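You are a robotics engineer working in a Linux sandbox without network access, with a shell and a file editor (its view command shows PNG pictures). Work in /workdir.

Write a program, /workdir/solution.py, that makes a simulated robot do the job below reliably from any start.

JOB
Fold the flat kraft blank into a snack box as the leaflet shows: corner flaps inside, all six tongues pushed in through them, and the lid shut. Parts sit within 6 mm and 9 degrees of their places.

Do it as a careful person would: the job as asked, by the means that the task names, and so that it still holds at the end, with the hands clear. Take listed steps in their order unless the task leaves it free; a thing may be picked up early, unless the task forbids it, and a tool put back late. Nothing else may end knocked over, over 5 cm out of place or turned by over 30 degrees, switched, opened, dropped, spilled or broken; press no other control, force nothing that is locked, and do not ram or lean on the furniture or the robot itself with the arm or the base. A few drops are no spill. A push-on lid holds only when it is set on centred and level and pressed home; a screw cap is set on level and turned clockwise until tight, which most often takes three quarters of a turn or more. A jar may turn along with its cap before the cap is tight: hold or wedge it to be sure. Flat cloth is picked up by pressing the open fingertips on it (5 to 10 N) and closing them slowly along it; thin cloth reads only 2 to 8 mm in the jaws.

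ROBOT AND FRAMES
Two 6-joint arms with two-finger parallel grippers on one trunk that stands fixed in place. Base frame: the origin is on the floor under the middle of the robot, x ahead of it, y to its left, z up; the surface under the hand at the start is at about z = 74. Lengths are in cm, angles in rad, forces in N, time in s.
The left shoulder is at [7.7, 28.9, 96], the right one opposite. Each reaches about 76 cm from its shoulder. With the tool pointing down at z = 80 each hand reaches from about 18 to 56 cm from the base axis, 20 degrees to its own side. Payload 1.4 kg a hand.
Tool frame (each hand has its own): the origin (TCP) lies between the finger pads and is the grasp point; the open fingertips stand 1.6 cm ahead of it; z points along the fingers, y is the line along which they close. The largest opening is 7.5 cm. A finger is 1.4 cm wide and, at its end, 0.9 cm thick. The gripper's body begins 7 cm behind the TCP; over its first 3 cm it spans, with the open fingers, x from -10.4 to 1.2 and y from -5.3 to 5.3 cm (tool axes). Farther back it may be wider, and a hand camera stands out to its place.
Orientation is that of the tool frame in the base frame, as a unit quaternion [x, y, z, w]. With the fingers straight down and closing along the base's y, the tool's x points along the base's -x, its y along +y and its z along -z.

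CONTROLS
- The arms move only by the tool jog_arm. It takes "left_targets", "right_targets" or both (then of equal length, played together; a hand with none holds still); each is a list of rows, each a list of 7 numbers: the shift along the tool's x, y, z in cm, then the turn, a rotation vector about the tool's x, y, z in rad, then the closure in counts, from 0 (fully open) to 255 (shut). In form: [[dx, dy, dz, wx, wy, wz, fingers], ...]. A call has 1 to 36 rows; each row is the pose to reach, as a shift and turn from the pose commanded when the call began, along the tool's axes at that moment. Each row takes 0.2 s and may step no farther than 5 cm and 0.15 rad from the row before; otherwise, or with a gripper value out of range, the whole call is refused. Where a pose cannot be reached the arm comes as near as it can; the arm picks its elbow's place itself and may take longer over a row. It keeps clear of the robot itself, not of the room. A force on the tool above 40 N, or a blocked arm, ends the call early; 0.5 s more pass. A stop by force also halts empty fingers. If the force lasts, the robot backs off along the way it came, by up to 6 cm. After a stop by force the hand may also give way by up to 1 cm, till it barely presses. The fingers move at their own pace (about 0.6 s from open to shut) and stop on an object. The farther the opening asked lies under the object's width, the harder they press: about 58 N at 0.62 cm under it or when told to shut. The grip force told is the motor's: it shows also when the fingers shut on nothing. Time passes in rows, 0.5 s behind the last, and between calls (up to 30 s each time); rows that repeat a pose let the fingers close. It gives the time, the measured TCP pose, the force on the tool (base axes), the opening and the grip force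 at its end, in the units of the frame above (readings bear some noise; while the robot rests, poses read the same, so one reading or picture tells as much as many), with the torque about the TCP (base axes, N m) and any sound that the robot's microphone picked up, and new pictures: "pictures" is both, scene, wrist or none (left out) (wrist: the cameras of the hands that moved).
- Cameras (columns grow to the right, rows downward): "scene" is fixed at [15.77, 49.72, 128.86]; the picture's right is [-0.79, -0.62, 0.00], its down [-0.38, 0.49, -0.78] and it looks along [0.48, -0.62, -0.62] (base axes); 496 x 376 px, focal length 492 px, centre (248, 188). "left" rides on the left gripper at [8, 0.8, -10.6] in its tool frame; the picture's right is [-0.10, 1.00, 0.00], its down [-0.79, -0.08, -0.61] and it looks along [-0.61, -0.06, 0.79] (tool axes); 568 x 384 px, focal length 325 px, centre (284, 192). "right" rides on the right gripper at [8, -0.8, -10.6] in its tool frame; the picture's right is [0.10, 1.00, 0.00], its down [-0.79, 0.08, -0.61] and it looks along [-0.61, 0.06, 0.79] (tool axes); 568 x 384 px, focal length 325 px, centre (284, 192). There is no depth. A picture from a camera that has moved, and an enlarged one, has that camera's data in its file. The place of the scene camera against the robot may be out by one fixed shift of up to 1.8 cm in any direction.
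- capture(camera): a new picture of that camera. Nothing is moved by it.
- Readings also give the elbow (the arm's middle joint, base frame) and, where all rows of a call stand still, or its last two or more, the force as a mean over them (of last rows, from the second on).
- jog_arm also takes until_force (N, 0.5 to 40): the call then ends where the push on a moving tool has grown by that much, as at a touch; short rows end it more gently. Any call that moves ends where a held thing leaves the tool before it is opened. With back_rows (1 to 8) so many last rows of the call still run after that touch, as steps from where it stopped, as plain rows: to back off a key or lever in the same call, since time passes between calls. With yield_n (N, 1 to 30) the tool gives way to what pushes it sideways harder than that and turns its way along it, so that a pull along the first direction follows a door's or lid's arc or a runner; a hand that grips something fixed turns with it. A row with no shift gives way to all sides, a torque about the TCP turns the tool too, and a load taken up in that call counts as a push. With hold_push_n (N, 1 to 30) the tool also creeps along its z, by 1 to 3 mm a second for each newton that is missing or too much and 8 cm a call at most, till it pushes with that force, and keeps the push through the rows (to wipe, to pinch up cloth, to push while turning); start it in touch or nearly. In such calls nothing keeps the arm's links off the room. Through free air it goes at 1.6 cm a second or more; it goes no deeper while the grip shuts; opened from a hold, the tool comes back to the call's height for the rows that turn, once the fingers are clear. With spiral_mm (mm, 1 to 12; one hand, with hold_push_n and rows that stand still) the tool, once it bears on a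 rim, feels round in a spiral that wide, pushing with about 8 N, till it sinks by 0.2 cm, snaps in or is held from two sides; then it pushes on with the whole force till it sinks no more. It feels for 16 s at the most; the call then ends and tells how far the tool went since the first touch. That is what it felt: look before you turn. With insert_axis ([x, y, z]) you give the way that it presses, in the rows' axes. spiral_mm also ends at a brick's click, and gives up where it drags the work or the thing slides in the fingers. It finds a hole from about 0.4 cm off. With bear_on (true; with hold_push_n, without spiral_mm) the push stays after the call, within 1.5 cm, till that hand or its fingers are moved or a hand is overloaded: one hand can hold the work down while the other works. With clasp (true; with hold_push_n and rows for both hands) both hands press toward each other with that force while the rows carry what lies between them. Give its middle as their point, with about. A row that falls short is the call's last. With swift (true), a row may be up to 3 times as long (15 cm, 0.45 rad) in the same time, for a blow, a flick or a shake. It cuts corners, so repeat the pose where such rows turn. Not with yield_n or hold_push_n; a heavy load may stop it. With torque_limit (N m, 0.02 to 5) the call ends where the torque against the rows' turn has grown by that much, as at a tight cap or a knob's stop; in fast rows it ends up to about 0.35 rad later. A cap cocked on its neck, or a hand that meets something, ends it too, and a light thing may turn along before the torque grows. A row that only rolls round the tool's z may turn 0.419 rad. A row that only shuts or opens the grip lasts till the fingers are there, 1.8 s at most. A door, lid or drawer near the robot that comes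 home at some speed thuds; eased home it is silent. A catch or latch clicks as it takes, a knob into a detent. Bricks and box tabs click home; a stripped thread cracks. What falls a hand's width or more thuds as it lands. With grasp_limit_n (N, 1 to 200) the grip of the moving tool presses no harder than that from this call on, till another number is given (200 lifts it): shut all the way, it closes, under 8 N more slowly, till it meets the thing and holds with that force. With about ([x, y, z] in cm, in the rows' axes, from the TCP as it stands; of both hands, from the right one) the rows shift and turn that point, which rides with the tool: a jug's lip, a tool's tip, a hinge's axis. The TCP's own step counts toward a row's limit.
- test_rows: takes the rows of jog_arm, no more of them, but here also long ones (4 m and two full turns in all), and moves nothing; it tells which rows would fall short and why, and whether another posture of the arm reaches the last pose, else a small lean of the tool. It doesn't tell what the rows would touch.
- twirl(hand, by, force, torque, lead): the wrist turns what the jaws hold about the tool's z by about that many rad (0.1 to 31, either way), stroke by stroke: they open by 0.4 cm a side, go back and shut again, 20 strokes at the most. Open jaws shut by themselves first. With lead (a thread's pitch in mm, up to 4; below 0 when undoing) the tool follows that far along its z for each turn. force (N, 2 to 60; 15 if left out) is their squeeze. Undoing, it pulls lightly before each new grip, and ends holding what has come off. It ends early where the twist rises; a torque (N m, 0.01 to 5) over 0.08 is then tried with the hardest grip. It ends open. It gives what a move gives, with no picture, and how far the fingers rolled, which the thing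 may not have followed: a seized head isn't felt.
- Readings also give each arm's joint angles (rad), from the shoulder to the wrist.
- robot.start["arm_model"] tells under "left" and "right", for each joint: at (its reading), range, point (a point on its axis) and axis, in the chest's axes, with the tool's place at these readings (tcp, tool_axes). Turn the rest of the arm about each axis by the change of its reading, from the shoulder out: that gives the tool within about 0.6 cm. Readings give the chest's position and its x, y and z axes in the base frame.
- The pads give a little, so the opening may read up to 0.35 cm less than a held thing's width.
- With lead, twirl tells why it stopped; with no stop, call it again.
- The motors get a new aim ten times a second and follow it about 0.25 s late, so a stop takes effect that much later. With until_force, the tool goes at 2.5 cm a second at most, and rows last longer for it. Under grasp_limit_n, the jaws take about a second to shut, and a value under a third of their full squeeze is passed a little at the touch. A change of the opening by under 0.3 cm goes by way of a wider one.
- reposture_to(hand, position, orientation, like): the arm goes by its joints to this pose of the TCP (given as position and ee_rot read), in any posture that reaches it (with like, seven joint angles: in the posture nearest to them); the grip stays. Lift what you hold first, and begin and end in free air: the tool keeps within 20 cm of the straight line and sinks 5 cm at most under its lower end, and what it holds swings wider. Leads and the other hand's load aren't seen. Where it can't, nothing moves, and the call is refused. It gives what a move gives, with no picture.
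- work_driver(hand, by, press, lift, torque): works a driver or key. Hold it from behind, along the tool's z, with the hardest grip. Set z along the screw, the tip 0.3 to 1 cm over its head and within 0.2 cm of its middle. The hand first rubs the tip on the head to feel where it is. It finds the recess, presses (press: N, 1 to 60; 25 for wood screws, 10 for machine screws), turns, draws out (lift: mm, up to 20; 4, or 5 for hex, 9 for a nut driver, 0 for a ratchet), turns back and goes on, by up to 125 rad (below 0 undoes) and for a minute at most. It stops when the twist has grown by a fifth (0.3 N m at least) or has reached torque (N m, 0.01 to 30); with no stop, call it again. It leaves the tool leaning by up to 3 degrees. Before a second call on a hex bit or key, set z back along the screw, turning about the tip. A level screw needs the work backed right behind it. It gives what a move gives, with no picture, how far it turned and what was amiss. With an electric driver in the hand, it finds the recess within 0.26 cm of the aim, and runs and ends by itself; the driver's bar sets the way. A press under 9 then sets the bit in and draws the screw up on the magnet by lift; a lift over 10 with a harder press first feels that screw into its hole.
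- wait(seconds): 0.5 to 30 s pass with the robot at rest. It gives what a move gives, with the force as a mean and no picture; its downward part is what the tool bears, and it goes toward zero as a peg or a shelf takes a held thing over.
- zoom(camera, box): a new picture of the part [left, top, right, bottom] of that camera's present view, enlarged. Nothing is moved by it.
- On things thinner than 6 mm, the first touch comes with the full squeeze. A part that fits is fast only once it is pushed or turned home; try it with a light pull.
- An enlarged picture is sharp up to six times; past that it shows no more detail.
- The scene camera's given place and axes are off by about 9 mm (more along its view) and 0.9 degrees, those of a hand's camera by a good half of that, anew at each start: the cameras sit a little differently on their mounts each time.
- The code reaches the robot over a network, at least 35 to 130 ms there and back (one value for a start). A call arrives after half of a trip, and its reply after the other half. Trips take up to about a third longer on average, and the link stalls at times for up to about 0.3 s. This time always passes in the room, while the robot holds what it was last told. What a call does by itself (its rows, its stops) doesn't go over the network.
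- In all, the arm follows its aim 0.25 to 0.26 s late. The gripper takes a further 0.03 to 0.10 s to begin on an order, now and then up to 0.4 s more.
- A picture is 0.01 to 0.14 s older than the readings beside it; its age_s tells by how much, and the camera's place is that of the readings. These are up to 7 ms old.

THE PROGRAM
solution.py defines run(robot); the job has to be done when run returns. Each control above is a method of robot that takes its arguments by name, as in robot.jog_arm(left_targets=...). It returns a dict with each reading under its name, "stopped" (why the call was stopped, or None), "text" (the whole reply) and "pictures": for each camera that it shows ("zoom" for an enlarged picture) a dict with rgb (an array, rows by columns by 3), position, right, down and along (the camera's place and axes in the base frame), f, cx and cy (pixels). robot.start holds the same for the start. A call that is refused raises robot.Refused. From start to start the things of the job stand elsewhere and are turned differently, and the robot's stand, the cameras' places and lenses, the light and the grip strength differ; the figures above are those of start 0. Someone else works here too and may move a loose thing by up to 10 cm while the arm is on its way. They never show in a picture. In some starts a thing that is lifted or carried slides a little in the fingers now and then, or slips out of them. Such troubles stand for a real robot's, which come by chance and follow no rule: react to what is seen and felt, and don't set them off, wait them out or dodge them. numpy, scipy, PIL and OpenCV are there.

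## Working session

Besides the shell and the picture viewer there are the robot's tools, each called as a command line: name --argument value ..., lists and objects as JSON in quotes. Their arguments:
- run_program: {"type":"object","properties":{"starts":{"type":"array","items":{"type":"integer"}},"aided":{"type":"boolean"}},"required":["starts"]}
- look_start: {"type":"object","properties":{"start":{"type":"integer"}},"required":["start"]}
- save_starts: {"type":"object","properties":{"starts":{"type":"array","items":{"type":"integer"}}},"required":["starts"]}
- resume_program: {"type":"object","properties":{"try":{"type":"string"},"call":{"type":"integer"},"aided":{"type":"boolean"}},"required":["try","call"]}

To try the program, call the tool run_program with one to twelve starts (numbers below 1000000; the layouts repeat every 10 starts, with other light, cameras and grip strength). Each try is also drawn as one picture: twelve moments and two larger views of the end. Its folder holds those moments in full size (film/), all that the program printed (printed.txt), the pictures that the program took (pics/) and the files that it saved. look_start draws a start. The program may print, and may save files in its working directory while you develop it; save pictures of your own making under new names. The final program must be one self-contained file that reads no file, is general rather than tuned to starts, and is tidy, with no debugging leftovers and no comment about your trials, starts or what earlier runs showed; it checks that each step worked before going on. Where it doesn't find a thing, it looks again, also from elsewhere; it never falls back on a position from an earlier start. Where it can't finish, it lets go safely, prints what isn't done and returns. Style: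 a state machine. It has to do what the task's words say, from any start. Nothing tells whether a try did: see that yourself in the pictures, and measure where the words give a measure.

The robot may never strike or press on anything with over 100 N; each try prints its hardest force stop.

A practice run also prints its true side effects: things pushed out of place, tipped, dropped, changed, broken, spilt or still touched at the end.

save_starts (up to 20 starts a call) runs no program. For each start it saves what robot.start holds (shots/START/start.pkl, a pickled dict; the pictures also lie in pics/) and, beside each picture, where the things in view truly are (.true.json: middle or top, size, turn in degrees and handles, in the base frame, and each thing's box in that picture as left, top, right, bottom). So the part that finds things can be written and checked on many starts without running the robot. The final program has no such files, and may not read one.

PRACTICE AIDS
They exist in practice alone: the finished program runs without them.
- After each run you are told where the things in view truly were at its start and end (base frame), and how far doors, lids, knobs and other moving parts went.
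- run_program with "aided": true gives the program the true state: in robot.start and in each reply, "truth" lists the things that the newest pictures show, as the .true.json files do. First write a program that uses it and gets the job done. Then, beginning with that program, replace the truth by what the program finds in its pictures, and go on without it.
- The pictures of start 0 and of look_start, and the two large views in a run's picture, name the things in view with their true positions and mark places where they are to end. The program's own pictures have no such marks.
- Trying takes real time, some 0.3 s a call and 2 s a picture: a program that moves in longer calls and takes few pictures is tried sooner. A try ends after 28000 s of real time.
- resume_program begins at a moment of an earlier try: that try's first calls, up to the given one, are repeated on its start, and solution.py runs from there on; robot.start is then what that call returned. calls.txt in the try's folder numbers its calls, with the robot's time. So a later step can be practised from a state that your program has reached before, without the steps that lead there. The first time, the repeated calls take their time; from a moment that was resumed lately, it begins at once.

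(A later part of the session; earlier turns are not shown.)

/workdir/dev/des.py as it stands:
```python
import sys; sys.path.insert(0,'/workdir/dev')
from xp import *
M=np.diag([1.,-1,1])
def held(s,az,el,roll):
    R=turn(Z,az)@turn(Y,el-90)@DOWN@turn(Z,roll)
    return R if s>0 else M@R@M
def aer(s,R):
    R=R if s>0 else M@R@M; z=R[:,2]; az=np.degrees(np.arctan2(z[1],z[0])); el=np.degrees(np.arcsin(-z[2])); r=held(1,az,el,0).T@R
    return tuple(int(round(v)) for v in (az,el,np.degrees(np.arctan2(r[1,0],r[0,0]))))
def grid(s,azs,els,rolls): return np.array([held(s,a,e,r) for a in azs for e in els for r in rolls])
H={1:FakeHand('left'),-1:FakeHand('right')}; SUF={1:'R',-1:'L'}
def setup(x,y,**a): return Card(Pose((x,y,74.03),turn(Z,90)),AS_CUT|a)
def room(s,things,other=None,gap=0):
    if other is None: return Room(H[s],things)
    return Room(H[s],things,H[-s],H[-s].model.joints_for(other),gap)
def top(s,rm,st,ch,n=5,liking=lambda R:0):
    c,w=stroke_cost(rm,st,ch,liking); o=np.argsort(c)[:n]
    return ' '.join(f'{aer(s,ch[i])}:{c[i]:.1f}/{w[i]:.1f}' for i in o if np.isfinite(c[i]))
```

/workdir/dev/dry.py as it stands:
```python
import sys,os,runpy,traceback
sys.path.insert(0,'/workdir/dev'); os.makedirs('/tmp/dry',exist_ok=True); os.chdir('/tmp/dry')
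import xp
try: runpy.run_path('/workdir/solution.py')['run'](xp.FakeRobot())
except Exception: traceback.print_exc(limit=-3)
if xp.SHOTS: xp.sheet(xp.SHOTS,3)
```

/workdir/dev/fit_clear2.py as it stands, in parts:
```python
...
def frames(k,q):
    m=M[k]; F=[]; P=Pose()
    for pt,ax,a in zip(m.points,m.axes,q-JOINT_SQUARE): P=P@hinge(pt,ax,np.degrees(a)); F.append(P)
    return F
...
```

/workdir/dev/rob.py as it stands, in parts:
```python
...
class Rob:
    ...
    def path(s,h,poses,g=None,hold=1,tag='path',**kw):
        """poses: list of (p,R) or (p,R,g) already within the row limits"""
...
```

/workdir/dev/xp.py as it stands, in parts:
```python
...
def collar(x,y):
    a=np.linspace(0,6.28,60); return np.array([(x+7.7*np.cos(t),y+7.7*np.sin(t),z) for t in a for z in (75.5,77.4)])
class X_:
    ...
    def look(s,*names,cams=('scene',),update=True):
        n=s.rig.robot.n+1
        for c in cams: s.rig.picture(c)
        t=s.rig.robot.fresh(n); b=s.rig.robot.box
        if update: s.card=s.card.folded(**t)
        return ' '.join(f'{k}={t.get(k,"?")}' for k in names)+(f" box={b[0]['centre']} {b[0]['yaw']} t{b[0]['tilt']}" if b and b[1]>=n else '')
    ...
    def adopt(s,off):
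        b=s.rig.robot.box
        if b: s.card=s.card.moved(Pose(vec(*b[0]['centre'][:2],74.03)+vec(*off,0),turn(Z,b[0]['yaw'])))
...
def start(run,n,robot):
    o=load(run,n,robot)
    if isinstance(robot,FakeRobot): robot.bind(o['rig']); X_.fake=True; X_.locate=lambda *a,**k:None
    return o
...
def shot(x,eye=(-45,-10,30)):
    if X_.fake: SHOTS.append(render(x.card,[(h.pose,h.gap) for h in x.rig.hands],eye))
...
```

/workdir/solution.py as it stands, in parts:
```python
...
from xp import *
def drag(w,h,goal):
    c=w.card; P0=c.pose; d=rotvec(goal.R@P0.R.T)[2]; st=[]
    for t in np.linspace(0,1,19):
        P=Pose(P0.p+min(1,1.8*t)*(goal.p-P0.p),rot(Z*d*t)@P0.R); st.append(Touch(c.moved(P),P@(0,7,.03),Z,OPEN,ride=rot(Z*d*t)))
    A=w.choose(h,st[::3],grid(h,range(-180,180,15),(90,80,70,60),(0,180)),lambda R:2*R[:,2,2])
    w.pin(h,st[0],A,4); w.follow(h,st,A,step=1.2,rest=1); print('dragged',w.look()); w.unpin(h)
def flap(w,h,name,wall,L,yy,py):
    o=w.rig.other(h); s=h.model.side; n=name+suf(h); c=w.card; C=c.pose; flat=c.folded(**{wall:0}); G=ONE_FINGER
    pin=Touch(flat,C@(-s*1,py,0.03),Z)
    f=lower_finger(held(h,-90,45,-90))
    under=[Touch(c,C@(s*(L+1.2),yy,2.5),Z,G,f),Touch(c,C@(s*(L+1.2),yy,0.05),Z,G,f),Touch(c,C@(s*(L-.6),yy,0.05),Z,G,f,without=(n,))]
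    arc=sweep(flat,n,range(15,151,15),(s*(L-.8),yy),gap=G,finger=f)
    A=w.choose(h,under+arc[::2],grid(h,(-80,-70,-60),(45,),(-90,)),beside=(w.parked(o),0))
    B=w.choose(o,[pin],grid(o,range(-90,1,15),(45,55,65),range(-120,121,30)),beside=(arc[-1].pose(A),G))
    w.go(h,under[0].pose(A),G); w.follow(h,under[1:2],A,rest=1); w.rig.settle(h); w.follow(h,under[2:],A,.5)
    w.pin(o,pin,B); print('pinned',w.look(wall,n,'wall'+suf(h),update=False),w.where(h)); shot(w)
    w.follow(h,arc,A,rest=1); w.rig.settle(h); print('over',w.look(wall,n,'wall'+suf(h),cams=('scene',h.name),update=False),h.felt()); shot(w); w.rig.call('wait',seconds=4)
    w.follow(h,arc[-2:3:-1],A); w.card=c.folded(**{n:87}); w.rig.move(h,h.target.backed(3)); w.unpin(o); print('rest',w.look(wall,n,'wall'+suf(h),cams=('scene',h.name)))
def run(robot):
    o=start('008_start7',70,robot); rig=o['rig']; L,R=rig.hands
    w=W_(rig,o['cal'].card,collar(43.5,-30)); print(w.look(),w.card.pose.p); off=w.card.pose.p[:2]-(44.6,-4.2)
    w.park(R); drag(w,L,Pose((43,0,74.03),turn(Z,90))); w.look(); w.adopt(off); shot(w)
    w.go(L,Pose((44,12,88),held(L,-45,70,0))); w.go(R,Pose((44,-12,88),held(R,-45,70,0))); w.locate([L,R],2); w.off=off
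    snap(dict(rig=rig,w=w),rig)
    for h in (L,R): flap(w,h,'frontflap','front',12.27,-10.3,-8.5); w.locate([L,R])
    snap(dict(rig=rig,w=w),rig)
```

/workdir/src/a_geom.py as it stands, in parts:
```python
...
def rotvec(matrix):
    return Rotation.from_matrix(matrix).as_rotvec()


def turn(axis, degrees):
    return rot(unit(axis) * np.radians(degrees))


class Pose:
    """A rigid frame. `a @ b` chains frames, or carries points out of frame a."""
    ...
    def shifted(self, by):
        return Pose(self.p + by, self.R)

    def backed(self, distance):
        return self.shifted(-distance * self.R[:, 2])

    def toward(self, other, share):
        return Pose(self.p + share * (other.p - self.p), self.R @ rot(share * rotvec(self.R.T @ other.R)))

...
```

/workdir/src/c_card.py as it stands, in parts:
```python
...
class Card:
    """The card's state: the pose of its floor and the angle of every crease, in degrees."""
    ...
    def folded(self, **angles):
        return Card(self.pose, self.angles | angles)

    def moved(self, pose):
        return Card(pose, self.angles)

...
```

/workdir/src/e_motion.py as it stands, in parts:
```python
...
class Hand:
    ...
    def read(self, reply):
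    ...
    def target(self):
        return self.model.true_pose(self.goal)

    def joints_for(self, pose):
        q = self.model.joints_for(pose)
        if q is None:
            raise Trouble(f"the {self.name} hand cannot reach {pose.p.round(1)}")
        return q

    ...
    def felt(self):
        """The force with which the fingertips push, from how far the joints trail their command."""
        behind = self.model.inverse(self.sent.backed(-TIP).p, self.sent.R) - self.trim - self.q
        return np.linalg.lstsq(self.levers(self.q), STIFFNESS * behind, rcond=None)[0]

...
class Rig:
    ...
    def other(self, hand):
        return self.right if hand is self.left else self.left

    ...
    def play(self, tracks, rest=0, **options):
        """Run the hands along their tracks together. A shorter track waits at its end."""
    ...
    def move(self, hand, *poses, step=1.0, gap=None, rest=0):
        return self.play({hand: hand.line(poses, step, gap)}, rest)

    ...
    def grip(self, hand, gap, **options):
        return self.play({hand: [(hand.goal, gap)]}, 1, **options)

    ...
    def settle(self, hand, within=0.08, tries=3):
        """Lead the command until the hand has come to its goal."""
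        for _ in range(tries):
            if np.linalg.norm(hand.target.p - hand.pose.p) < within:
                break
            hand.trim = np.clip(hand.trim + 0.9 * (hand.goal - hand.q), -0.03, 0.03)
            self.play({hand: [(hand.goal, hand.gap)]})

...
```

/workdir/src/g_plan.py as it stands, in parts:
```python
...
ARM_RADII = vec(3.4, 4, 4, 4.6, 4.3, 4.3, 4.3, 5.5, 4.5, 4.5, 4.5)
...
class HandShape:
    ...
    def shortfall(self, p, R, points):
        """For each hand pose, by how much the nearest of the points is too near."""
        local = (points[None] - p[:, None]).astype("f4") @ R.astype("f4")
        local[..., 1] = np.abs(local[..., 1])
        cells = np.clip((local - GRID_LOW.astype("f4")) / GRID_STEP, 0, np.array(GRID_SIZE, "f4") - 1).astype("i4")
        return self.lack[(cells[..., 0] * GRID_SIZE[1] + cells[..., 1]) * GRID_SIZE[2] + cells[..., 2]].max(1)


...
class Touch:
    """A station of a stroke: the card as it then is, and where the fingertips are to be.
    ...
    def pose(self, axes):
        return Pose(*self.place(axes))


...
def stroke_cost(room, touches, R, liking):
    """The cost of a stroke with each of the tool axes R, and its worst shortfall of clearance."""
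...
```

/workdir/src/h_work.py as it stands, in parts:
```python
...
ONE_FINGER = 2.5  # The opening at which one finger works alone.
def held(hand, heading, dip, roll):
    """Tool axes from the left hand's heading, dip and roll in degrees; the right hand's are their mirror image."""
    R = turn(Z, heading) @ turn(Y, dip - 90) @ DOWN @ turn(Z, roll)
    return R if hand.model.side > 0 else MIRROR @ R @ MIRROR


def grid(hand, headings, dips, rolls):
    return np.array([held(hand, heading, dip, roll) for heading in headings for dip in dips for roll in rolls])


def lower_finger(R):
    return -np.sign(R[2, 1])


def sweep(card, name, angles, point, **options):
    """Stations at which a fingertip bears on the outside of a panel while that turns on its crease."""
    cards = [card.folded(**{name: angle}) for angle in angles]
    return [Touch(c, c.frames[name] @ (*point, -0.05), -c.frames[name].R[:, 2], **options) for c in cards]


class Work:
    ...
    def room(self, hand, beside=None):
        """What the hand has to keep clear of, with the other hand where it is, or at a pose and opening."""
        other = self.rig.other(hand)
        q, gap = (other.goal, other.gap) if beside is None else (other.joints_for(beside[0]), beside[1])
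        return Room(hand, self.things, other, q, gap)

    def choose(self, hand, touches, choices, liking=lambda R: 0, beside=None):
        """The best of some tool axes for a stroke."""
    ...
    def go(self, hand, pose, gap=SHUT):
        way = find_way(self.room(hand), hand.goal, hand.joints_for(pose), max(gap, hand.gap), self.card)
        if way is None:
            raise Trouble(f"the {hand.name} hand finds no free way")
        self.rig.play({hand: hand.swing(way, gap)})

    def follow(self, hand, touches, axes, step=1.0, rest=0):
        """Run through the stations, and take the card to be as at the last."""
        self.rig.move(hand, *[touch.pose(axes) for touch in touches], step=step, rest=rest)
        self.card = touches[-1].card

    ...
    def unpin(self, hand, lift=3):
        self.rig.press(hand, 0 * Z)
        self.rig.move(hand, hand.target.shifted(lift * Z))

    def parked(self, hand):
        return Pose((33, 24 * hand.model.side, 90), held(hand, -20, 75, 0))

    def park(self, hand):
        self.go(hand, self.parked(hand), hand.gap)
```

View /workdir/start0/pics/000_scene.png

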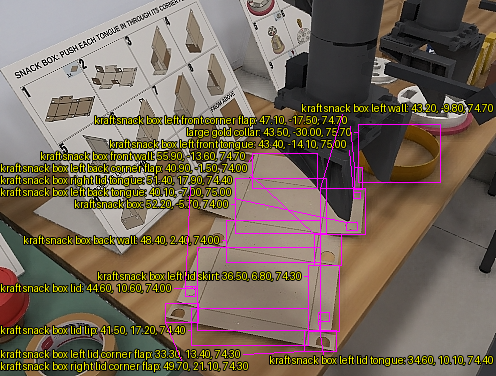

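resume_program --try "008_start7" --call 70 --aided true

```text
start 7: the program crashed; ended at 124 s after 14 calls; force stops 0; side effects: none; picture: runs/027_start7/film.png
truly, at the start (base frame, cm): kraft snack box middle [44.6, -4.2, 74.0], turned -1.0 degrees; kraft snack box left back tongue middle [33.1, 0.0, 75.0], turned to -0.0 degrees (shut 65.0, open 0.0); kraft snack box left lid skirt middle [36.1, 13.9, 74.3], turned to 12.0 degrees (shut 90.0, open 0.0); kraft snack box left back corner flap middle [36.3, 4.5, 74.0], turned to 0.0 degrees (shut 90.0, open 0.0); kraft snack box left lid tongue middle [35.9, 17.7, 74.4], turned to -0.0 degrees (shut 36.0, open 0.0); kraft snack box left front corner flap middle [34.7, -12.6, 74.7], turned to -0.0 degrees (shut 90.0, open 0.0); kraft snack box left front tongue middle [32.9, -7.8, 75.0], turned to -0.0 degrees (shut 65.0, open 0.0); kraft snack box left lid corner flap middle [36.1, 21.2, 74.3], turned to -0.0 degrees (shut 90.0, open 0.0); kraft snack box left wall middle [34.7, -4.0, 74.7], turned to 11.9 degrees (shut 90.0, open 0.0); kraft snack box front wall middle [44.3, -13.0, 74.7], turned to 11.8 degrees (shut 90.0, open 0.0); kraft snack box lid middle [45.0, 13.7, 74.0], turned to -0.0 degrees (shut 90.0, open 0.0); kraft snack box back wall middle [44.8, 4.7, 74.0], turned to -0.0 degrees (shut 90.0, open 0.0); large gold collar middle [43.5, -30.0, 75.7], turned -90.0 degrees; kraft snack box lid lip middle [45.2, 21.0, 74.4], turned to 12.0 degrees (shut 90.0, open 0.0); kraft snack box right front corner flap middle [54.0, -13.1, 74.7], turned to -0.0 degrees (shut 90.0, open 0.0); kraft snack box right back corner flap middle [53.2, 4.0, 74.0], turned to 0.0 degrees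 (shut 90.0, open 0.0)
truly, at the end (base frame, cm): kraft snack box middle [39.5, -10.4, 74.0], turned 11.0 degrees; kraft snack box right lid tongue middle [44.6, 12.6, 74.4], turned to -0.0 degrees (shut 36.0, open 0.0); kraft snack box right lid skirt middle [45.0, 8.9, 74.3], turned to 12.0 degrees (shut 90.0, open 0.0); kraft snack box right lid corner flap middle [43.8, 16.1, 74.3], turned to -0.0 degrees (shut 90.0, open 0.0); kraft snack box right wall middle [49.2, -8.6, 74.7], turned to 11.9 degrees (shut 90.0, open 0.0); kraft snack box right front tongue middle [51.6, -12.1, 75.0], turned to -0.0 degrees (shut 65.0, open 0.0); kraft snack box front wall middle [41.1, -19.0, 74.7], turned to 11.4 degrees (shut 90.0, open 0.0); kraft snack box right front corner flap middle [50.5, -17.1, 74.6], turned to -0.3 degrees (shut 90.0, open 0.0); kraft snack box right back tongue middle [50.1, -4.4, 75.0], turned to -0.0 degrees (shut 65.0, open 0.0); kraft snack box lid middle [36.2, 7.3, 74.0], turned to -0.0 degrees (shut 90.0, open 0.0); kraft snack box lid lip middle [34.9, 14.4, 74.4], turned to 12.0 degrees (shut 90.0, open 0.0); kraft snack box right back corner flap middle [46.2, -0.5, 74.1], turned to 0.3 degrees (shut 90.0, open 0.0); kraft snack box back wall middle [37.9, -1.6, 74.0], turned to -0.0 degrees (shut 90.0, open 0.0); kraft snack box left wall middle [29.8, -12.2, 74.7], turned to 11.7 degrees (shut 90.0, open 0.0); kraft snack box left front corner flap middle [31.6, -20.6, 74.6], turned to -0.5 degrees (shut 90.0, open 0.0); large gold collar middle [43.5, -30.0, 75.7], turned -90.0 degrees
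truly, parts that move: kraft snack box left back tongue turns from 65 (shut) to 0 (open) degrees: -0 at the start, -0 to -0 on the way, -0 at the end; kraft snack box left lid skirt turns from 90 (shut) to 0 (open) degrees: 12 at the start, 12 to 12 on the way, 12 at the end; kraft snack box left back corner flap turns from 90 (shut) to 0 (open) degrees: 0 at the start, 0 to 0.4 on the way, 0.4 at the end; kraft snack box left lid tongue turns from 36 (shut) to 0 (open) degrees: -0 at the start, -0 to -0 on the way, -0 at the end; kraft snack box left front corner flap turns from 90 (shut) to 0 (open) degrees: -0 at the start, -0.5 to -0 on the way, -0.5 at the end; kraft snack box left front tongue turns from 65 (shut) to 0 (open) degrees: -0 at the start, -0 to -0 on the way, -0 at the end; kraft snack box left lid corner flap turns from 90 (shut) to 0 (open) degrees: -0 at the start, -0 to -0 on the way, -0 at the end; kraft snack box left wall turns from 90 (shut) to 0 (open) degrees: 11.9 at the start, 11.7 to 11.9 on the way, 11.7 at the end
 box=[44.6, -4.2, 74.0] -1.0 t0 [43.88 -3.71 74.05]
   choose left (0, 90, 135) -2.3 -0.9
dragged  box=[39.4, -10.1, 74.0] 10.0 t0
  locate [38.92 -9.81 74.03] [-0.   -0.   11.24] (991, 1001) {}
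SNAP 027_start7 call 84 
   choose left (-60, 45, -90) 2.4 0.7
   choose right (-30, 45, -60) 2.1 0.6
Traceback (most recent call last):
  File "solution.py", line 28, in run
    for h in (L,R): flap(w,h,'frontflap','front',12.27,-10.3,-8.5); w.locate([L,R])
                    ~~~~^^^^^^^^^^^^^^^^^^^^^^^^^^^^^^^^^^^^^^^^^^
  File "solution.py", line 18, in flap
    w.go(h,under[0].pose(A),G); w.follow(h,under[1:2],A,rest=1); w.rig.settle(h); w.follow(h,under[2:],A,.5)
    ~~~~^^^^^^^^^^^^^^^^^^^^^^
  File "/workdir/src/h_work.py", line 51, in go
    way = find_way(self.room(hand), hand.goal, hand.joints_for(pose), max(gap, hand.gap), self.card)
  File "/workdir/src/g_plan.py", line 227, in find_way
    offer(q - np.eye(6)[0] * random.uniform(0.1, 0.6))
    ~~~~~^^^^^^^^^^^^^^^^^^^^^^^^^^^^^^^^^^^^^^^^^^^^^
  File "/workdir/src/g_plan.py", line 214, in offer
    if q is not None and lack([q])[0] < np.maximum(ends - np.abs(q - nodes[:2]) @ LEVERS / 12, 0).max():
                         ~~~~^^^^^
  File "/workdir/src/g_plan.py", line 205, in lack
    return np.max([room.shortfall(np.array(joints), p, R, gap, points), 1.8 - near, TABLE + 1.5 - p[:, 2]], 0)
                   ~~~~~~~~~~~~~~^^^^^^^^^^^^^^^^^^^^^^^^^^^^^^^^^^^^^
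  File "/workdir/src/g_plan.py", line 122, in shortfall
    near = np.linalg.norm(arm[:, :5, None] - points[::5], axis=3).min(2) - ARM_RADII[:5]
           ~~~~~~~~~~~~~~~~~~~~~~~~~~~~~~~~~~~~~~~~~~~~~~~~~~~~~~~~~~^^^
ValueError: zero-size array to reduction operation minimum which has no identity
```

View /workdir/runs/027_start7/film.png

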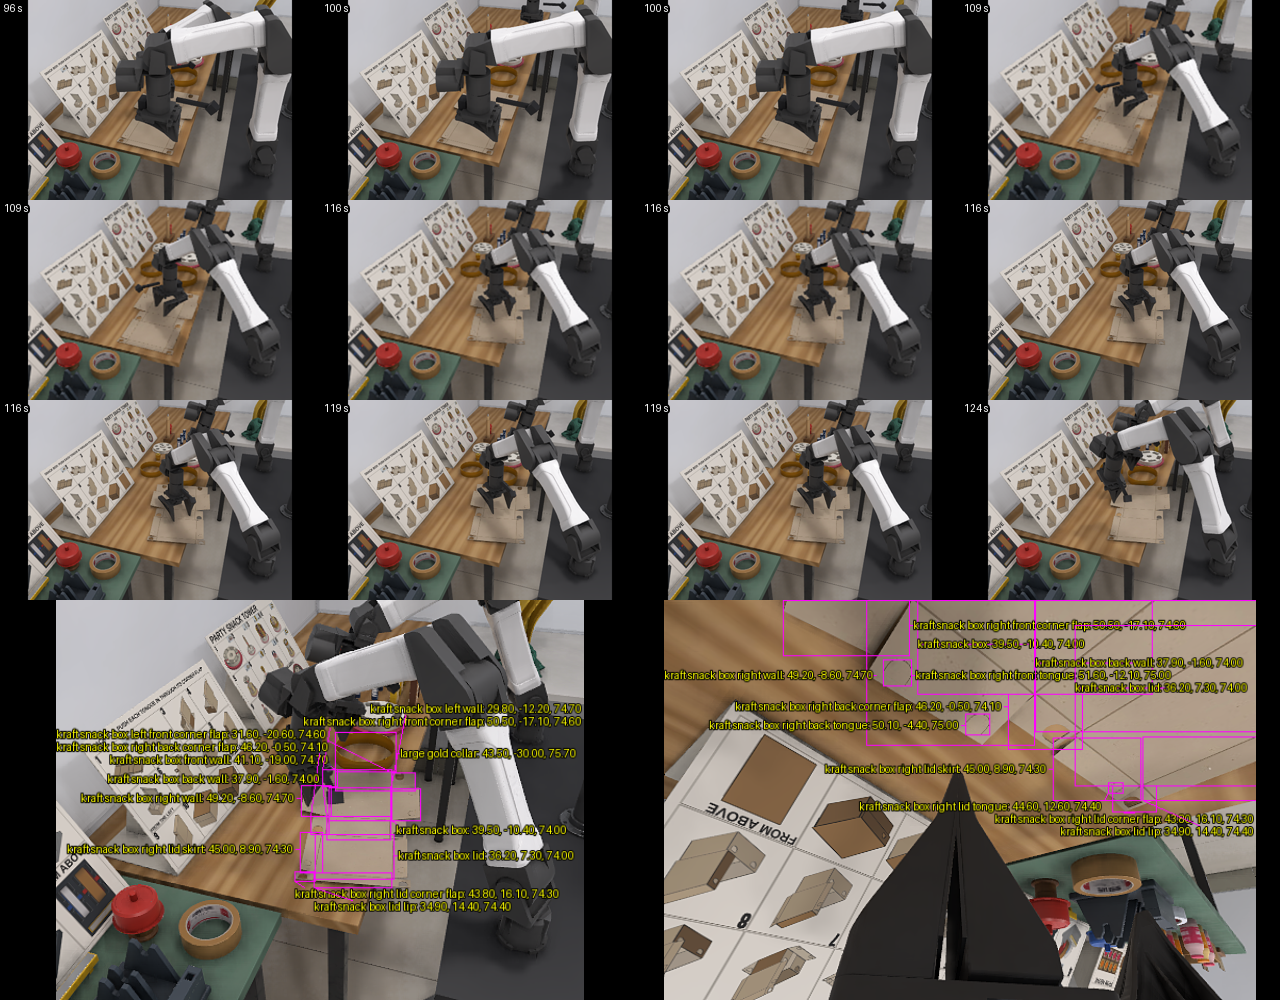

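```bash
cd /workdir; ls runs/027_start7 runs/027_start7/film runs/027_start7/pics; tail -20 runs/027_start7/calls.txt | cut -c1-220
```

```text
runs/027_start7:
calls.txt
film
film.png
loc_84_0.png
loc_84_1.png
pics
printed.txt
snap_84.pkl
solution.py

runs/027_start7/film:
00_96s.png
01_100s.png
02_100s.png
03_109s.png
04_109s.png
05_116s.png
06_116s.png
07_116s.png
08_116s.png
09_119s.png
10_119s.png
11_124s.png

runs/027_start7/pics:
088_scene.json
088_scene.png
096_scene.json
096_scene.png
099_scene.json
099_scene.png
102_left.json
102_left.png
103_right.json
103_right.png
65 96.7 s zoom
66 97.9 s jog_arm
67 98.9 s jog_arm
68 99.0 s zoom
69 99.2 s zoom
70 100.4 s jog_arm
71 100.5 s capture
72 103.1 s jog_arm
73 108.5 s jog_arm
74 110.1 s jog_arm
75 111.3 s jog_arm
76 116.0 s jog_arm
77 116.1 s capture
78 117.5 s jog_arm
79 118.7 s jog_arm
80 118.8 s capture
81 121.4 s jog_arm
82 123.8 s jog_arm
83 123.9 s capture
84 124.0 s capture
```

```bash
cd /workdir; python3 - <<'E'
import re
s=open('src/g_plan.py').read()
s=s.replace("points[::5], axis=3).min(2) - ARM_RADII[:5]","points[::5], axis=3).min(2, initial=99) - ARM_RADII[:5]")
s=s.replace("+ cells[..., 2]].max(1)","+ cells[..., 2]].max(1, initial=-9)")
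open('src/g_plan.py','w').write(s)
s=open('solution.py').read()
a=s.index('def drag'); b=s.index('def flap')
s=s[:a]+'''def drag(w,goal,spots,force=4):
    c=w.card; P0=c.pose; d=rotvec(goal.R@P0.R.T)[2]; rig=w.rig
    Ps=[Pose(P0.p+min(1,1.8*t)*(goal.p-P0.p),rot(Z*d*t)@P0.R) for t in np.linspace(0,1,31)]
    st={h:[Touch(c.moved(P),P@(*spots[h],.03),Z) for P in Ps] for h in rig.hands}
    A={h:held(h,-60,55,0) for h in rig.hands}
    for h in rig.hands:
        o=rig.other(h); A[h]=w.choose(h,st[h][::6],grid(h,range(-90,-29,15),(45,55,65),(-60,0,60)),beside=(st[o][15].pose(A[o]),0))
    for h in rig.hands: w.pin(h,st[h][0],A[h],force)
    shot(w)
    rig.play({h:[(h.joints_for(t.pose(A[h])),SHUT) for t in st[h]] for h in rig.hands},1); w.card=c.moved(goal); shot(w)
    print('dragged',w.look(),[h.felt() for h in rig.hands])
    for h in rig.hands: w.unpin(h)
'''+s[b:]
s=s.replace("w.park(R); drag(w,L,Pose((43,0,74.03),turn(Z,90))); w.look(); w.adopt(off); shot(w)","w.park(R); drag(w,Pose((43,0,74.03),turn(Z,90)),{L:(6,8),R:(-6,-5)}); w.look(); w.adopt(off); assert abs(np.degrees(rotvec(w.card.pose.R)[2])-90)<15")
open('solution.py','w').write(s)
E
python3 dev/dry.py
```

```text
 [43.88 -3.71 74.05]
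   choose left (-90, 65, 0) -0.2 -0.8
   choose right (-90, 65, 0) -0.2 -0.7
dragged  [array([ 0.93, -0.45, -1.63]), array([-0.59, -0.7 ,  1.15])]
SNAP dry call 87 
   choose left (-80, 45, -90) -0.0 -0.0
   choose right (-60, 65, -60) -0.2 -0.8
pinned front=? frontflapR=? wallR=? [ 10.54 -10.47   1.24]
over front=? frontflapR=? wallR=? [-0.12  0.11  0.11]
rest front=? frontflapR=? wallR=?
   choose right (-80, 45, -90) -0.0 -0.0
   choose left (-15, 55, -30) -0.2 -0.7
pinned front=? frontflapL=? wallL=? [-10.54 -10.48   1.25]
over front=? frontflapL=? wallL=? [-0.11 -0.1   0.11]
rest front=? frontflapL=? wallL=?
SNAP dry call 125 
```

View /tmp/v.png

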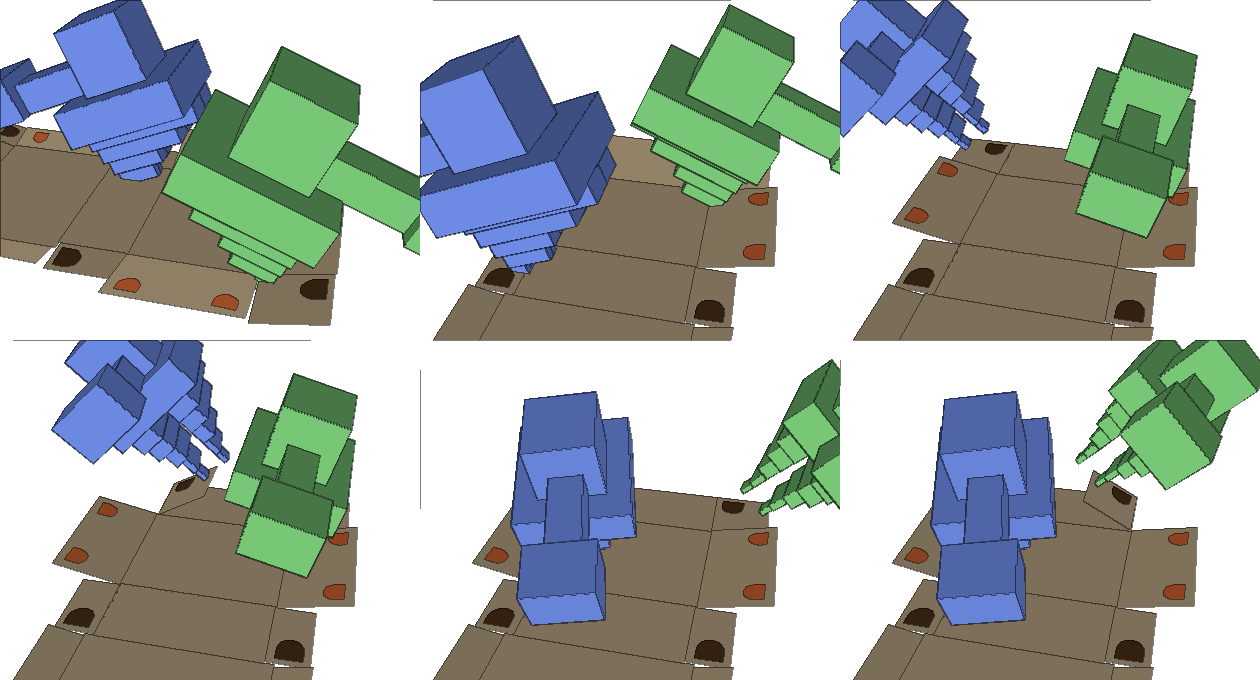

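resume_program --try "008_start7" --call 70 --aided true

```text
start 7: the program crashed; ended at 130 s after 15 calls; force stops 0; side effects: none; picture: runs/028_start7/film.png
truly, at the start (base frame, cm): kraft snack box middle [44.6, -4.2, 74.0], turned -1.0 degrees; kraft snack box left back tongue middle [33.1, 0.0, 75.0], turned to -0.0 degrees (shut 65.0, open 0.0); kraft snack box left lid skirt middle [36.1, 13.9, 74.3], turned to 12.0 degrees (shut 90.0, open 0.0); kraft snack box left back corner flap middle [36.3, 4.5, 74.0], turned to 0.0 degrees (shut 90.0, open 0.0); kraft snack box left lid tongue middle [35.9, 17.7, 74.4], turned to -0.0 degrees (shut 36.0, open 0.0); kraft snack box left front corner flap middle [34.7, -12.6, 74.7], turned to -0.0 degrees (shut 90.0, open 0.0); kraft snack box left front tongue middle [32.9, -7.8, 75.0], turned to -0.0 degrees (shut 65.0, open 0.0); kraft snack box left lid corner flap middle [36.1, 21.2, 74.3], turned to -0.0 degrees (shut 90.0, open 0.0); kraft snack box left wall middle [34.7, -4.0, 74.7], turned to 11.9 degrees (shut 90.0, open 0.0); kraft snack box front wall middle [44.3, -13.0, 74.7], turned to 11.8 degrees (shut 90.0, open 0.0); kraft snack box lid middle [45.0, 13.7, 74.0], turned to -0.0 degrees (shut 90.0, open 0.0); kraft snack box back wall middle [44.8, 4.7, 74.0], turned to -0.0 degrees (shut 90.0, open 0.0); large gold collar middle [43.5, -30.0, 75.7], turned -90.0 degrees; kraft snack box lid lip middle [45.2, 21.0, 74.4], turned to 12.0 degrees (shut 90.0, open 0.0); kraft snack box right front corner flap middle [54.0, -13.1, 74.7], turned to -0.0 degrees (shut 90.0, open 0.0); kraft snack box right back corner flap middle [53.2, 4.0, 74.0], turned to 0.0 degrees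 (shut 90.0, open 0.0)
truly, at the end (base frame, cm): kraft snack box middle [47.5, 0.5, 74.1], turned 46.0 degrees; kraft snack box left front corner flap middle [47.1, -12.4, 74.5], turned to -0.0 degrees (shut 90.0, open 0.0); kraft snack box front wall middle [53.8, -5.6, 74.5], turned to 8.6 degrees (shut 90.0, open 0.0); kraft snack box back wall middle [41.0, 6.7, 74.1], turned to -0.1 degrees (shut 90.0, open 0.0); kraft snack box left back corner flap middle [35.5, 0.3, 74.1], turned to 0.6 degrees (shut 90.0, open 0.0); kraft snack box left front tongue middle [42.3, -10.5, 75.0], turned to -0.0 degrees (shut 65.0, open 0.0); kraft snack box lid middle [34.5, 12.9, 74.0], turned to 0.1 degrees (shut 90.0, open 0.0); kraft snack box left lid skirt middle [28.3, 6.4, 74.3], turned to 12.0 degrees (shut 90.0, open 0.0); kraft snack box left wall middle [40.7, -6.6, 74.7], turned to 11.8 degrees (shut 90.0, open 0.0); kraft snack box left lid tongue middle [25.4, 8.8, 74.4], turned to -0.0 degrees (shut 36.0, open 0.0); kraft snack box left back tongue middle [36.7, -5.1, 75.0], turned to -0.0 degrees (shut 65.0, open 0.0); kraft snack box right back corner flap middle [47.1, 12.5, 74.1], turned to 0.9 degrees (shut 90.0, open 0.0); kraft snack box lid lip middle [29.2, 18.0, 74.4], turned to 12.0 degrees (shut 90.0, open 0.0); kraft snack box left lid corner flap middle [22.9, 11.4, 74.3], turned to -0.0 degrees (shut 90.0, open 0.0); kraft snack box right lid skirt middle [40.7, 19.4, 74.3], turned to 12.0 degrees (shut 90.0, open 0.0); kraft snack box right front corner flap middle [60.4, 1.5, 74.5], turned to 0.0 degrees (shut 90.0, open 0.0)
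truly, parts that move: kraft snack box left back tongue turns from 65 (shut) to 0 (open) degrees: -0 at the start, -0 to -0 on the way, -0 at the end; kraft snack box left lid skirt turns from 90 (shut) to 0 (open) degrees: 12 at the start, 12 to 12 on the way, 12 at the end; kraft snack box left back corner flap turns from 90 (shut) to 0 (open) degrees: 0 at the start, 0 to 0.6 on the way, 0.6 at the end; kraft snack box left lid tongue turns from 36 (shut) to 0 (open) degrees: -0 at the start, -0 to -0 on the way, -0 at the end; kraft snack box left front corner flap turns from 90 (shut) to 0 (open) degrees: -0 at the start, -0 to -0 on the way, -0 at the end; kraft snack box left front tongue turns from 65 (shut) to 0 (open) degrees: -0 at the start, -0 to -0 on the way, -0 at the end; kraft snack box left lid corner flap turns from 90 (shut) to 0 (open) degrees: -0 at the start, -0 to -0 on the way, -0 at the end; kraft snack box left wall turns from 90 (shut) to 0 (open) degrees: 11.9 at the start, 11.8 to 11.9 on the way, 11.8 at the end
 box=[44.6, -4.2, 74.0] -1.0 t0 [43.88 -3.71 74.05]
   choose left (-90, 65, 0) -0.2 -0.8
   choose right (-90, 65, 0) -0.2 -0.7
dragged  box=[46.0, -0.2, 74.1] 43.0 t0 [array([-0.72, -2.38, -5.08]), array([ 3.08,  1.48, -6.91])]
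Traceback (most recent call last):
  File "solution.py", line 31, in run
    w.park(R); drag(w,Pose((43,0,74.03),turn(Z,90)),{L:(6,8),R:(-6,-5)}); w.look(); w.adopt(off); assert abs(np.degrees(rotvec(w.card.pose.R)[2])-90)<15
                                                                                                         ^^^^^^^^^^^^^^^^^^^^^^^^^^^^^^^^^^^^^^^^^^^^^^^
AssertionError
```

View /workdir/runs/028_start7/film.png

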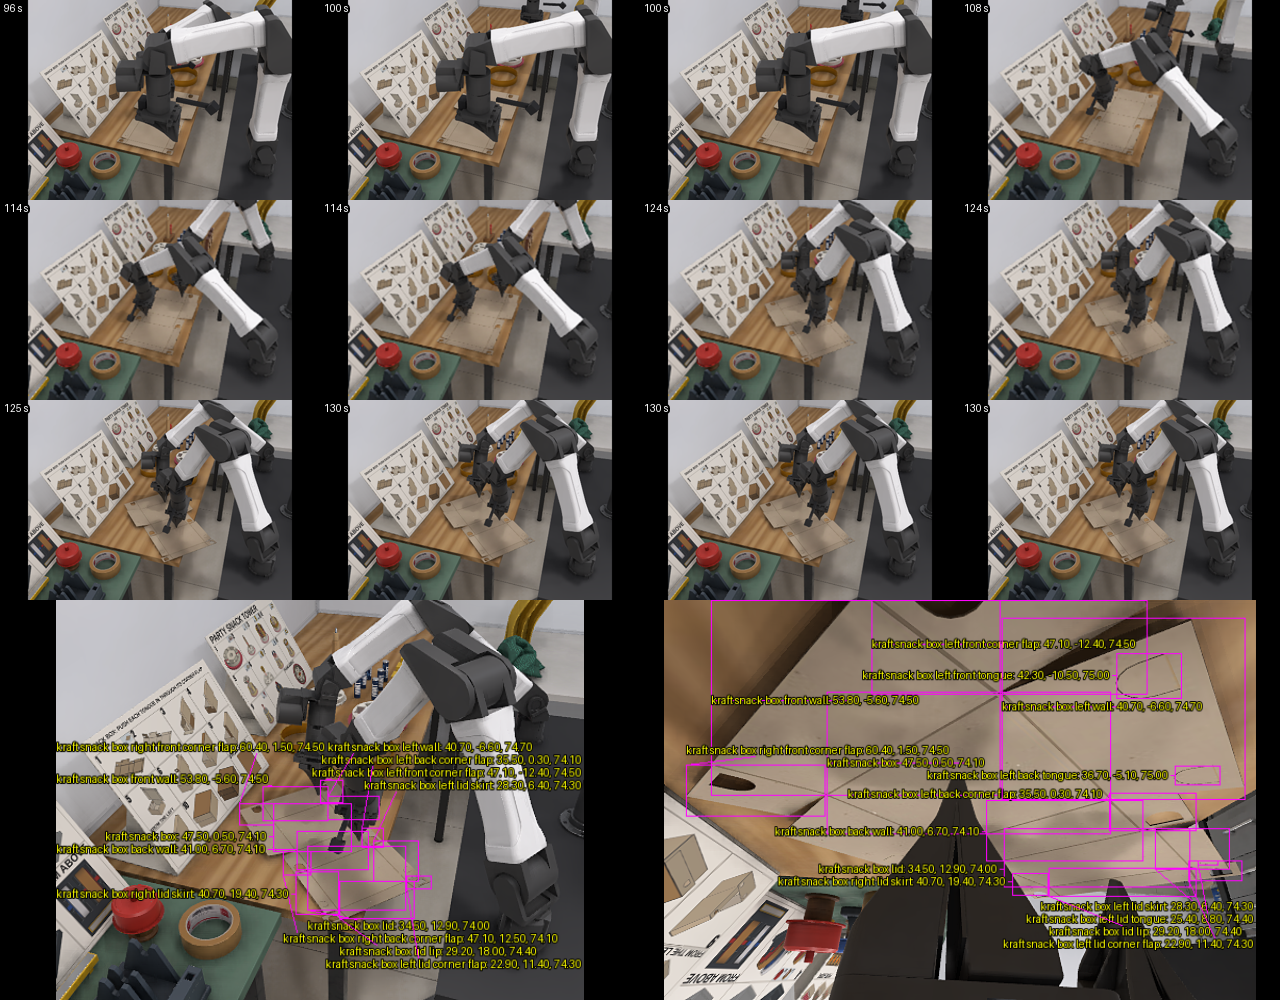

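```bash
cd /workdir; cat >> src/h_work.py <<'E'


def carry(card, name, point, **options):
    """The station at which the jaws lie on both sides of a panel. The stroke's axes are then the panel's own."""
    frame = card.frames[name]
    return Touch(card, frame @ (*point, 0), ride=frame.R, without=(name,), **options)


def glide(start, goal, count, lead=1.8):
    """Poses of the card from start to goal, with the shift ahead of the turn."""
    return [Pose(start.toward(goal, min(1, lead * t)).p, start.toward(goal, t).R) for t in np.linspace(0, 1, count)]
E
cat > /tmp/t1.py <<'E'
import sys; sys.path.insert(0,'/workdir/dev')
from des import *
from h_work import carry,glide
LAY=[(52.2,-5.7,25,43.5,-30),(54.8,-3.7,19,53.5,-25),(55.7,-0.2,23,53.5,-25),(48,4.8,7,43.5,-20),(54.1,-5.1,41,53.5,-30),(50.4,-12.8,2,48.5,-35),(52.7,-11.2,24,48.5,-35),(44.6,-4.2,-1,43.5,-30),(51.2,-1,6,48.5,-25),(45.8,-3.4,-21,43.5,-25)]
for k,(x,y,yaw,cx,cy) in enumerate(LAY):
    c=Card(Pose((x,y,74.03),turn(Z,yaw)),AS_CUT); goal=Pose((max(42,cx-4.5),np.clip(cy+30,-3,9),74.03),turn(Z,90))
    rm=room(-1,collar(cx,cy)); out=[]
    for th in (45,55):
        ch=np.array([turn(Z,a)@aim(X,y=s*Z) for a in (-30,-15,0,15,30) for s in (1,-1)])
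        st=[carry(c.moved(P).folded(wallL=th),'wallL',(-12.2,0)) for P in glide(c.pose,goal,7)]
        cost,w=stroke_cost(rm,st,ch,lambda R:0); o=np.argsort(cost)[:3]
        out.append(' '.join(f'{aer(-1,st[0].ride@ch[i])}:{cost[i]:.1f}/{w[i]:.1f}' for i in o if np.isfinite(cost[i])))
    print(k,' | '.join(out))
E
python3 /tmp/t1.py
```

```text
0 (-4, 43, -75):-0.3/-2.2 (-25, 45, -90):-0.3/-1.4 (14, 38, -63):-0.3/-2.5 | (0, 52, -70):-0.3/-4.2 (-25, 55, -90):-0.3/-3.9 (-50, 52, -110):-0.3/-1.3
1 (2, 43, -75):-0.3/-2.5 (-19, 45, -90):-0.3/-1.4 | (-19, 55, -90):-0.3/-4.0 (6, 52, -70):-0.3/-4.2
2 (-2, 43, -75):-0.3/-2.5 (-23, 45, -90):-0.3/-1.5 (16, 38, -63):0.1/-2.7 | (2, 52, -70):-0.3/-4.2 (-23, 55, -90):-0.3/-4.0 (22, 45, -54):0.1/-2.8
3  | 
4 (-2, 38, -63):-0.3/-2.7 (-20, 43, -75):-0.3/-2.5 (-41, 45, -90):-0.3/-1.5 | (4, 45, -54):-0.3/-2.8 (-16, 52, -70):-0.3/-4.2 (-41, 55, -90):-0.3/-3.8
5 (-23, 43, -105):-0.3/-1.1 (-2, 45, -90):0.1/-2.2 | (-27, 52, -110):-0.3/-3.1 (-2, 55, -90):0.1/-4.2
6 (15, 38, -63):-0.3/-2.3 (-3, 43, -75):-0.3/-3.3 (-24, 45, -90):-0.3/-2.2 | (21, 45, -54):-0.3/-2.8 (1, 52, -70):-0.3/-4.2 (-49, 52, -110):-0.3/-1.5
7  | 
8 (-27, 43, -105):0.9/0.1 | (-31, 52, -110):0.2/-1.8
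9  | 
```

```bash
cd /workdir; cat > /tmp/t1.py <<'E'
import sys; sys.path.insert(0,'/workdir/dev')
from des import *
from h_work import carry,glide
LAY=[(52.2,-5.7,25,43.5,-30),(54.8,-3.7,19,53.5,-25),(55.7,-0.2,23,53.5,-25),(48,4.8,7,43.5,-20),(54.1,-5.1,41,53.5,-30),(50.4,-12.8,2,48.5,-35),(52.7,-11.2,24,48.5,-35),(44.6,-4.2,-1,43.5,-30),(51.2,-1,6,48.5,-25),(45.8,-3.4,-21,43.5,-25)]
for k,(x,y,yaw,cx,cy) in enumerate(LAY):
    c=Card(Pose((x,y,74.03),turn(Z,yaw)),AS_CUT); goal=Pose((max(42,cx-4.5),np.clip(cy+30,-3,9),74.03),turn(Z,90))
    print(k)
    for s,name,pt,way in ((-1,'wallL',(-12.2,0),X),(-1,'front',(-4,-11),Y),(-1,'front',(4,-11),Y),(1,'wallR',(12.2,0),-X),(1,'lip',(0,26),-Y)):
        rm=room(s,collar(cx,cy))
        ch=np.array([turn(Z,a)@aim(way,y=q*Z) for a in (-30,-15,0,15,30) for q in (1,-1)])
        ok=np.array([stroke_cost(rm,[carry(c.moved(P).folded(**{name:50}),name,pt,gap=2.5)],ch,lambda R:0)[0]<1 for P in glide(c.pose,goal,19)])
        rows=sorted({''.join('.#'[int(v)] for v in r) for r in ok.T},key=lambda r:-r.count('#'))
        print('  ',s,name.ljust(6),*rows[:4])
E
python3 /tmp/t1.py
```

```text
0
   -1 wallL  ################### ############....... ##########......... ########...........
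   -1 front  ###########........ ####............... ...................
   -1 front  #####.............. ...................
   1 wallR  ......############# ........########### ...........######## ...............####
   1 lip    ######............. #####.............. ####............... ###................
1
   -1 wallL  ################### ##################. .################## ##############.....
   -1 front  #######............ ###................ ...................
   -1 front  ##................. ...................
   1 wallR  ........########### ...........######## ...............#### ...................
   1 lip    #########.......... ########........... #####.............. ...................
2
   -1 wallL  ################### ##################. ##############..... ############.......
   -1 front  ######............. ...................
   -1 front  ...................
   1 wallR  ........########### ...........######## ...............#### ...................
   1 lip    #########.......... ########........... #######............ #####..............
3
   -1 wallL  ..################# ...################ ##############..... .....##############
   -1 front  ############....... #########.......... #####.............. #..................
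   -1 front  #########.......... #####.............. ...................
   1 wallR  .......############ .........########## .............###### .................##
   1 lip    #######............ ######............. #####.............. ...................
4
   -1 wallL  ################### ##################. ##########......... ########...........
   -1 front  ...................
   -1 front  ...................
   1 wallR  .....############## .........########## ..............##### ...................
   1 lip    ######............. #####.............. ####............... ....###............
5
   -1 wallL  ################### #################.. ..################# ....###############
   -1 front  ############....... #########.......... #####.............. ...................
   -1 front  ##########......... #####.............. ...................
   1 wallR  ........########### ...........######## ..............##### .................##
   1 lip    #######............ .#######........... ######............. ...................
6
   -1 wallL  ################### ##########.##...... ###########........ #########..........
   -1 front  ##########......... ###................ ...................
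   -1 front  ###................ ...................
   1 wallR  ......############# .........########## ............####### ................###
   1 lip    ######............. #####.............. ####............... ...##..............
7
   -1 wallL  ..################# ....############### .....############## .########....#####.
   -1 front  #############...... ###########........ #######............ ####...............
   -1 front  ###########........ ########........... ####............... ...................
   1 wallR  ........########### ..........######### .............###### ................###
   1 lip    #######............ ######............. #####.............. ...................
8
   -1 wallL  ################### ..################# ....############### ##############.....
   -1 front  ############....... ########........... ####............... ...................
   -1 front  #########.......... ####............... ...................
   1 wallR  ........########### ..........######### .............###### .................##
   1 lip    #######............ .#######........... ######............. ...................
9
   -1 wallL  ......############# ############....... .......############ ........###########
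   -1 front  ##############..... ############....... #########.......... #######............
   -1 front  ############....... #########.......... #######............ ####...............
   1 wallR  .........########## ...........######## ..............##### .................##
   1 lip    ########........... #######............ ..#######.......... ....#####..........
```

```bash
cd /workdir; cat >> src/h_work.py <<'E'


def on_panel(name, along, inset):
    """A point of a panel: so far along its crease from the middle, and so far in from its outer edge."""
    _, point, way, (x0, x1, y0, y1) = PARTS[name]
    length = (x1 - x0) * abs(way[0]) + (y1 - y0) * abs(way[1])
    return vec(*point) + (length - inset) * vec(*way) + along * np.abs(way[::-1])


def pinch_axes(name, slants):
    """Axes, in a panel's frame, of jaws that take its outer edge, at these slants in degrees."""
    way = vec(*PARTS[name][2], 0)
    return np.array([turn(Z, slant) @ aim(-way, y=side * Z) for slant in slants for side in (1, -1)])


def slip_under(card, name, along, finger, depth=0.6):
    """Stations at which one finger comes down beside a panel's outer edge and slides under it."""
    def station(inset, height, **options):
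        x, y, _ = card.frames[name] @ (*on_panel(name, along, inset), 0)
        return Touch(card, vec(x, y, TABLE + height), Z, ONE_FINGER, finger, **options)
    edge = (card.frames[name] @ (*on_panel(name, along, 0), 0))[2] - TABLE
    low = max(0.08, edge - 1.3)
    return [station(-1.3, edge + 1.5), station(-1.3, low), station(depth, low, without=(name,))]
E
python3 - <<'E'
s=open('/workdir/solution.py').read()
a=s.index('def drag'); b=s.index('def flap')
s=s[:a]+'''from h_work import *
def place(w,goal):
    c=w.card; rig=w.rig; L,R=rig.hands; path=glide(c.pose,goal,19); best=None
    for h,name,along in ((R,'wallL',0),(L,'wallR',0),(R,'front',-4),(R,'front',0),(R,'front',4)):
        room=w.room(h,(w.parked(rig.other(h)),0)); up=c.folded(**{name:50}); pt=on_panel(name,along,1.0)
        ch=pinch_axes(name,(-30,-15,0,15,30)); st=[carry(up.moved(P),name,pt,gap=ONE_FINGER) for P in path]
        cost=np.maximum.accumulate([stroke_cost(room,[t],ch,lambda R:0)[0] for t in st[::2]])
        for k,A in enumerate(ch):
            n=np.sum(cost[:,k]<1)
            if n<2: continue
            Rw=st[0].ride@A; un=slip_under(c,name,along,lower_finger(Rw))
            cu=stroke_cost(room,un,Rw[None],lambda R:0)[0][0]
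            score=cu+cost[n-1,k]-n+.02*abs((k//2-2)*15)
            if best is None or score<best[0]: best=score,h,name,pt,A,Rw,un,st[:2*n-1]
    score,h,name,pt,A,Rw,un,st=best; o=rig.other(h); print('take',h.name,name,pt,aer(h.model.side,Rw),len(st),score)
    G=ONE_FINGER; arc=sweep(c,name,(22,30,38),pt,gap=G,finger=lower_finger(Rw))
    pin=Touch(c,c.pose@(-.2*pt[0],3,.03),Z)
    B=w.choose(o,[pin],grid(o,range(-90,1,15),(45,55,65),range(-120,121,30)),beside=(st[0].pose(A),G))
    w.pin(o,pin,B,8)
    w.go(h,un[0].pose(Rw),G); w.follow(h,un[1:2],Rw,rest=1); rig.settle(h); w.follow(h,un[2:]+arc,Rw,.6); w.follow(h,st[:1],A,.6,1)
    rig.grip(h,SHUT,grasp_limit_n=25); shot(w); print('held',w.look(name,update=False),h.opening)
    w.unpin(o); w.park(o); w.follow(h,st[1:],A,1.5,1); shot(w); print('carried',w.look(name,update=False))
    rig.grip(h,G); rig.move(h,h.target.backed(3).shifted(-0*Z)); w.card=c.moved(w.card.pose); print('let go',w.look(name))
'''+s[b:]
s=s.replace("w.park(R); drag(w,Pose((43,0,74.03),turn(Z,90)),{L:(6,8),R:(-6,-5)}); w.look(); w.adopt(off); assert abs(np.degrees(rotvec(w.card.pose.R)[2])-90)<15",
"""w.park(R); goal=Pose((43,0,74.03),turn(Z,90))
    for _ in range(3):
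        if w.card.pose.gap(goal)[1]<.1: break
        place(w,goal); w.park(R); w.look(); w.adopt(off)""")
open('/workdir/solution.py','w').write(s)
E
sed -i 's/^from h_work import \*$/from h_work import carry,glide,on_panel,pinch_axes,slip_under/' solution.py
time python3 dev/dry.py
```

```text
 [43.88 -3.71 74.05]
take right front [ -4. -11.] (-47, 42, -59) 13 -6.5989906984646804
   choose left (-90, 65, 0) -0.3 -0.8
held front=? 0.0
carried front=?
let go front=?
take right wallL [-12.2   0. ] (-37, 48, -73) 19 -10.158551981124702
   choose left (-90, 65, 0) -0.2 -0.8
held wallL=? 0.0
carried wallL=?
let go wallL=?
SNAP dry call 114 
   choose left (-80, 45, -90) -0.0 -0.0
   choose right (-60, 65, -60) -0.2 -0.8
pinned front=? frontflapR=? wallR=? [ 10.54 -10.47   1.24]
over front=? frontflapR=? wallR=? [-0.12  0.11  0.11]
rest front=? frontflapR=? wallR=?
   choose right (-80, 45, -90) -0.0 -0.0
   choose left (-15, 55, -30) -0.2 -0.7
pinned front=? frontflapL=? wallL=? [-10.54 -10.48   1.25]
over front=? frontflapL=? wallL=? [-0.11 -0.1   0.11]
rest front=? frontflapL=? wallL=?
SNAP dry call 152 
real	0m15.634s
user	0m15.543s
sys	0m0.212s
```

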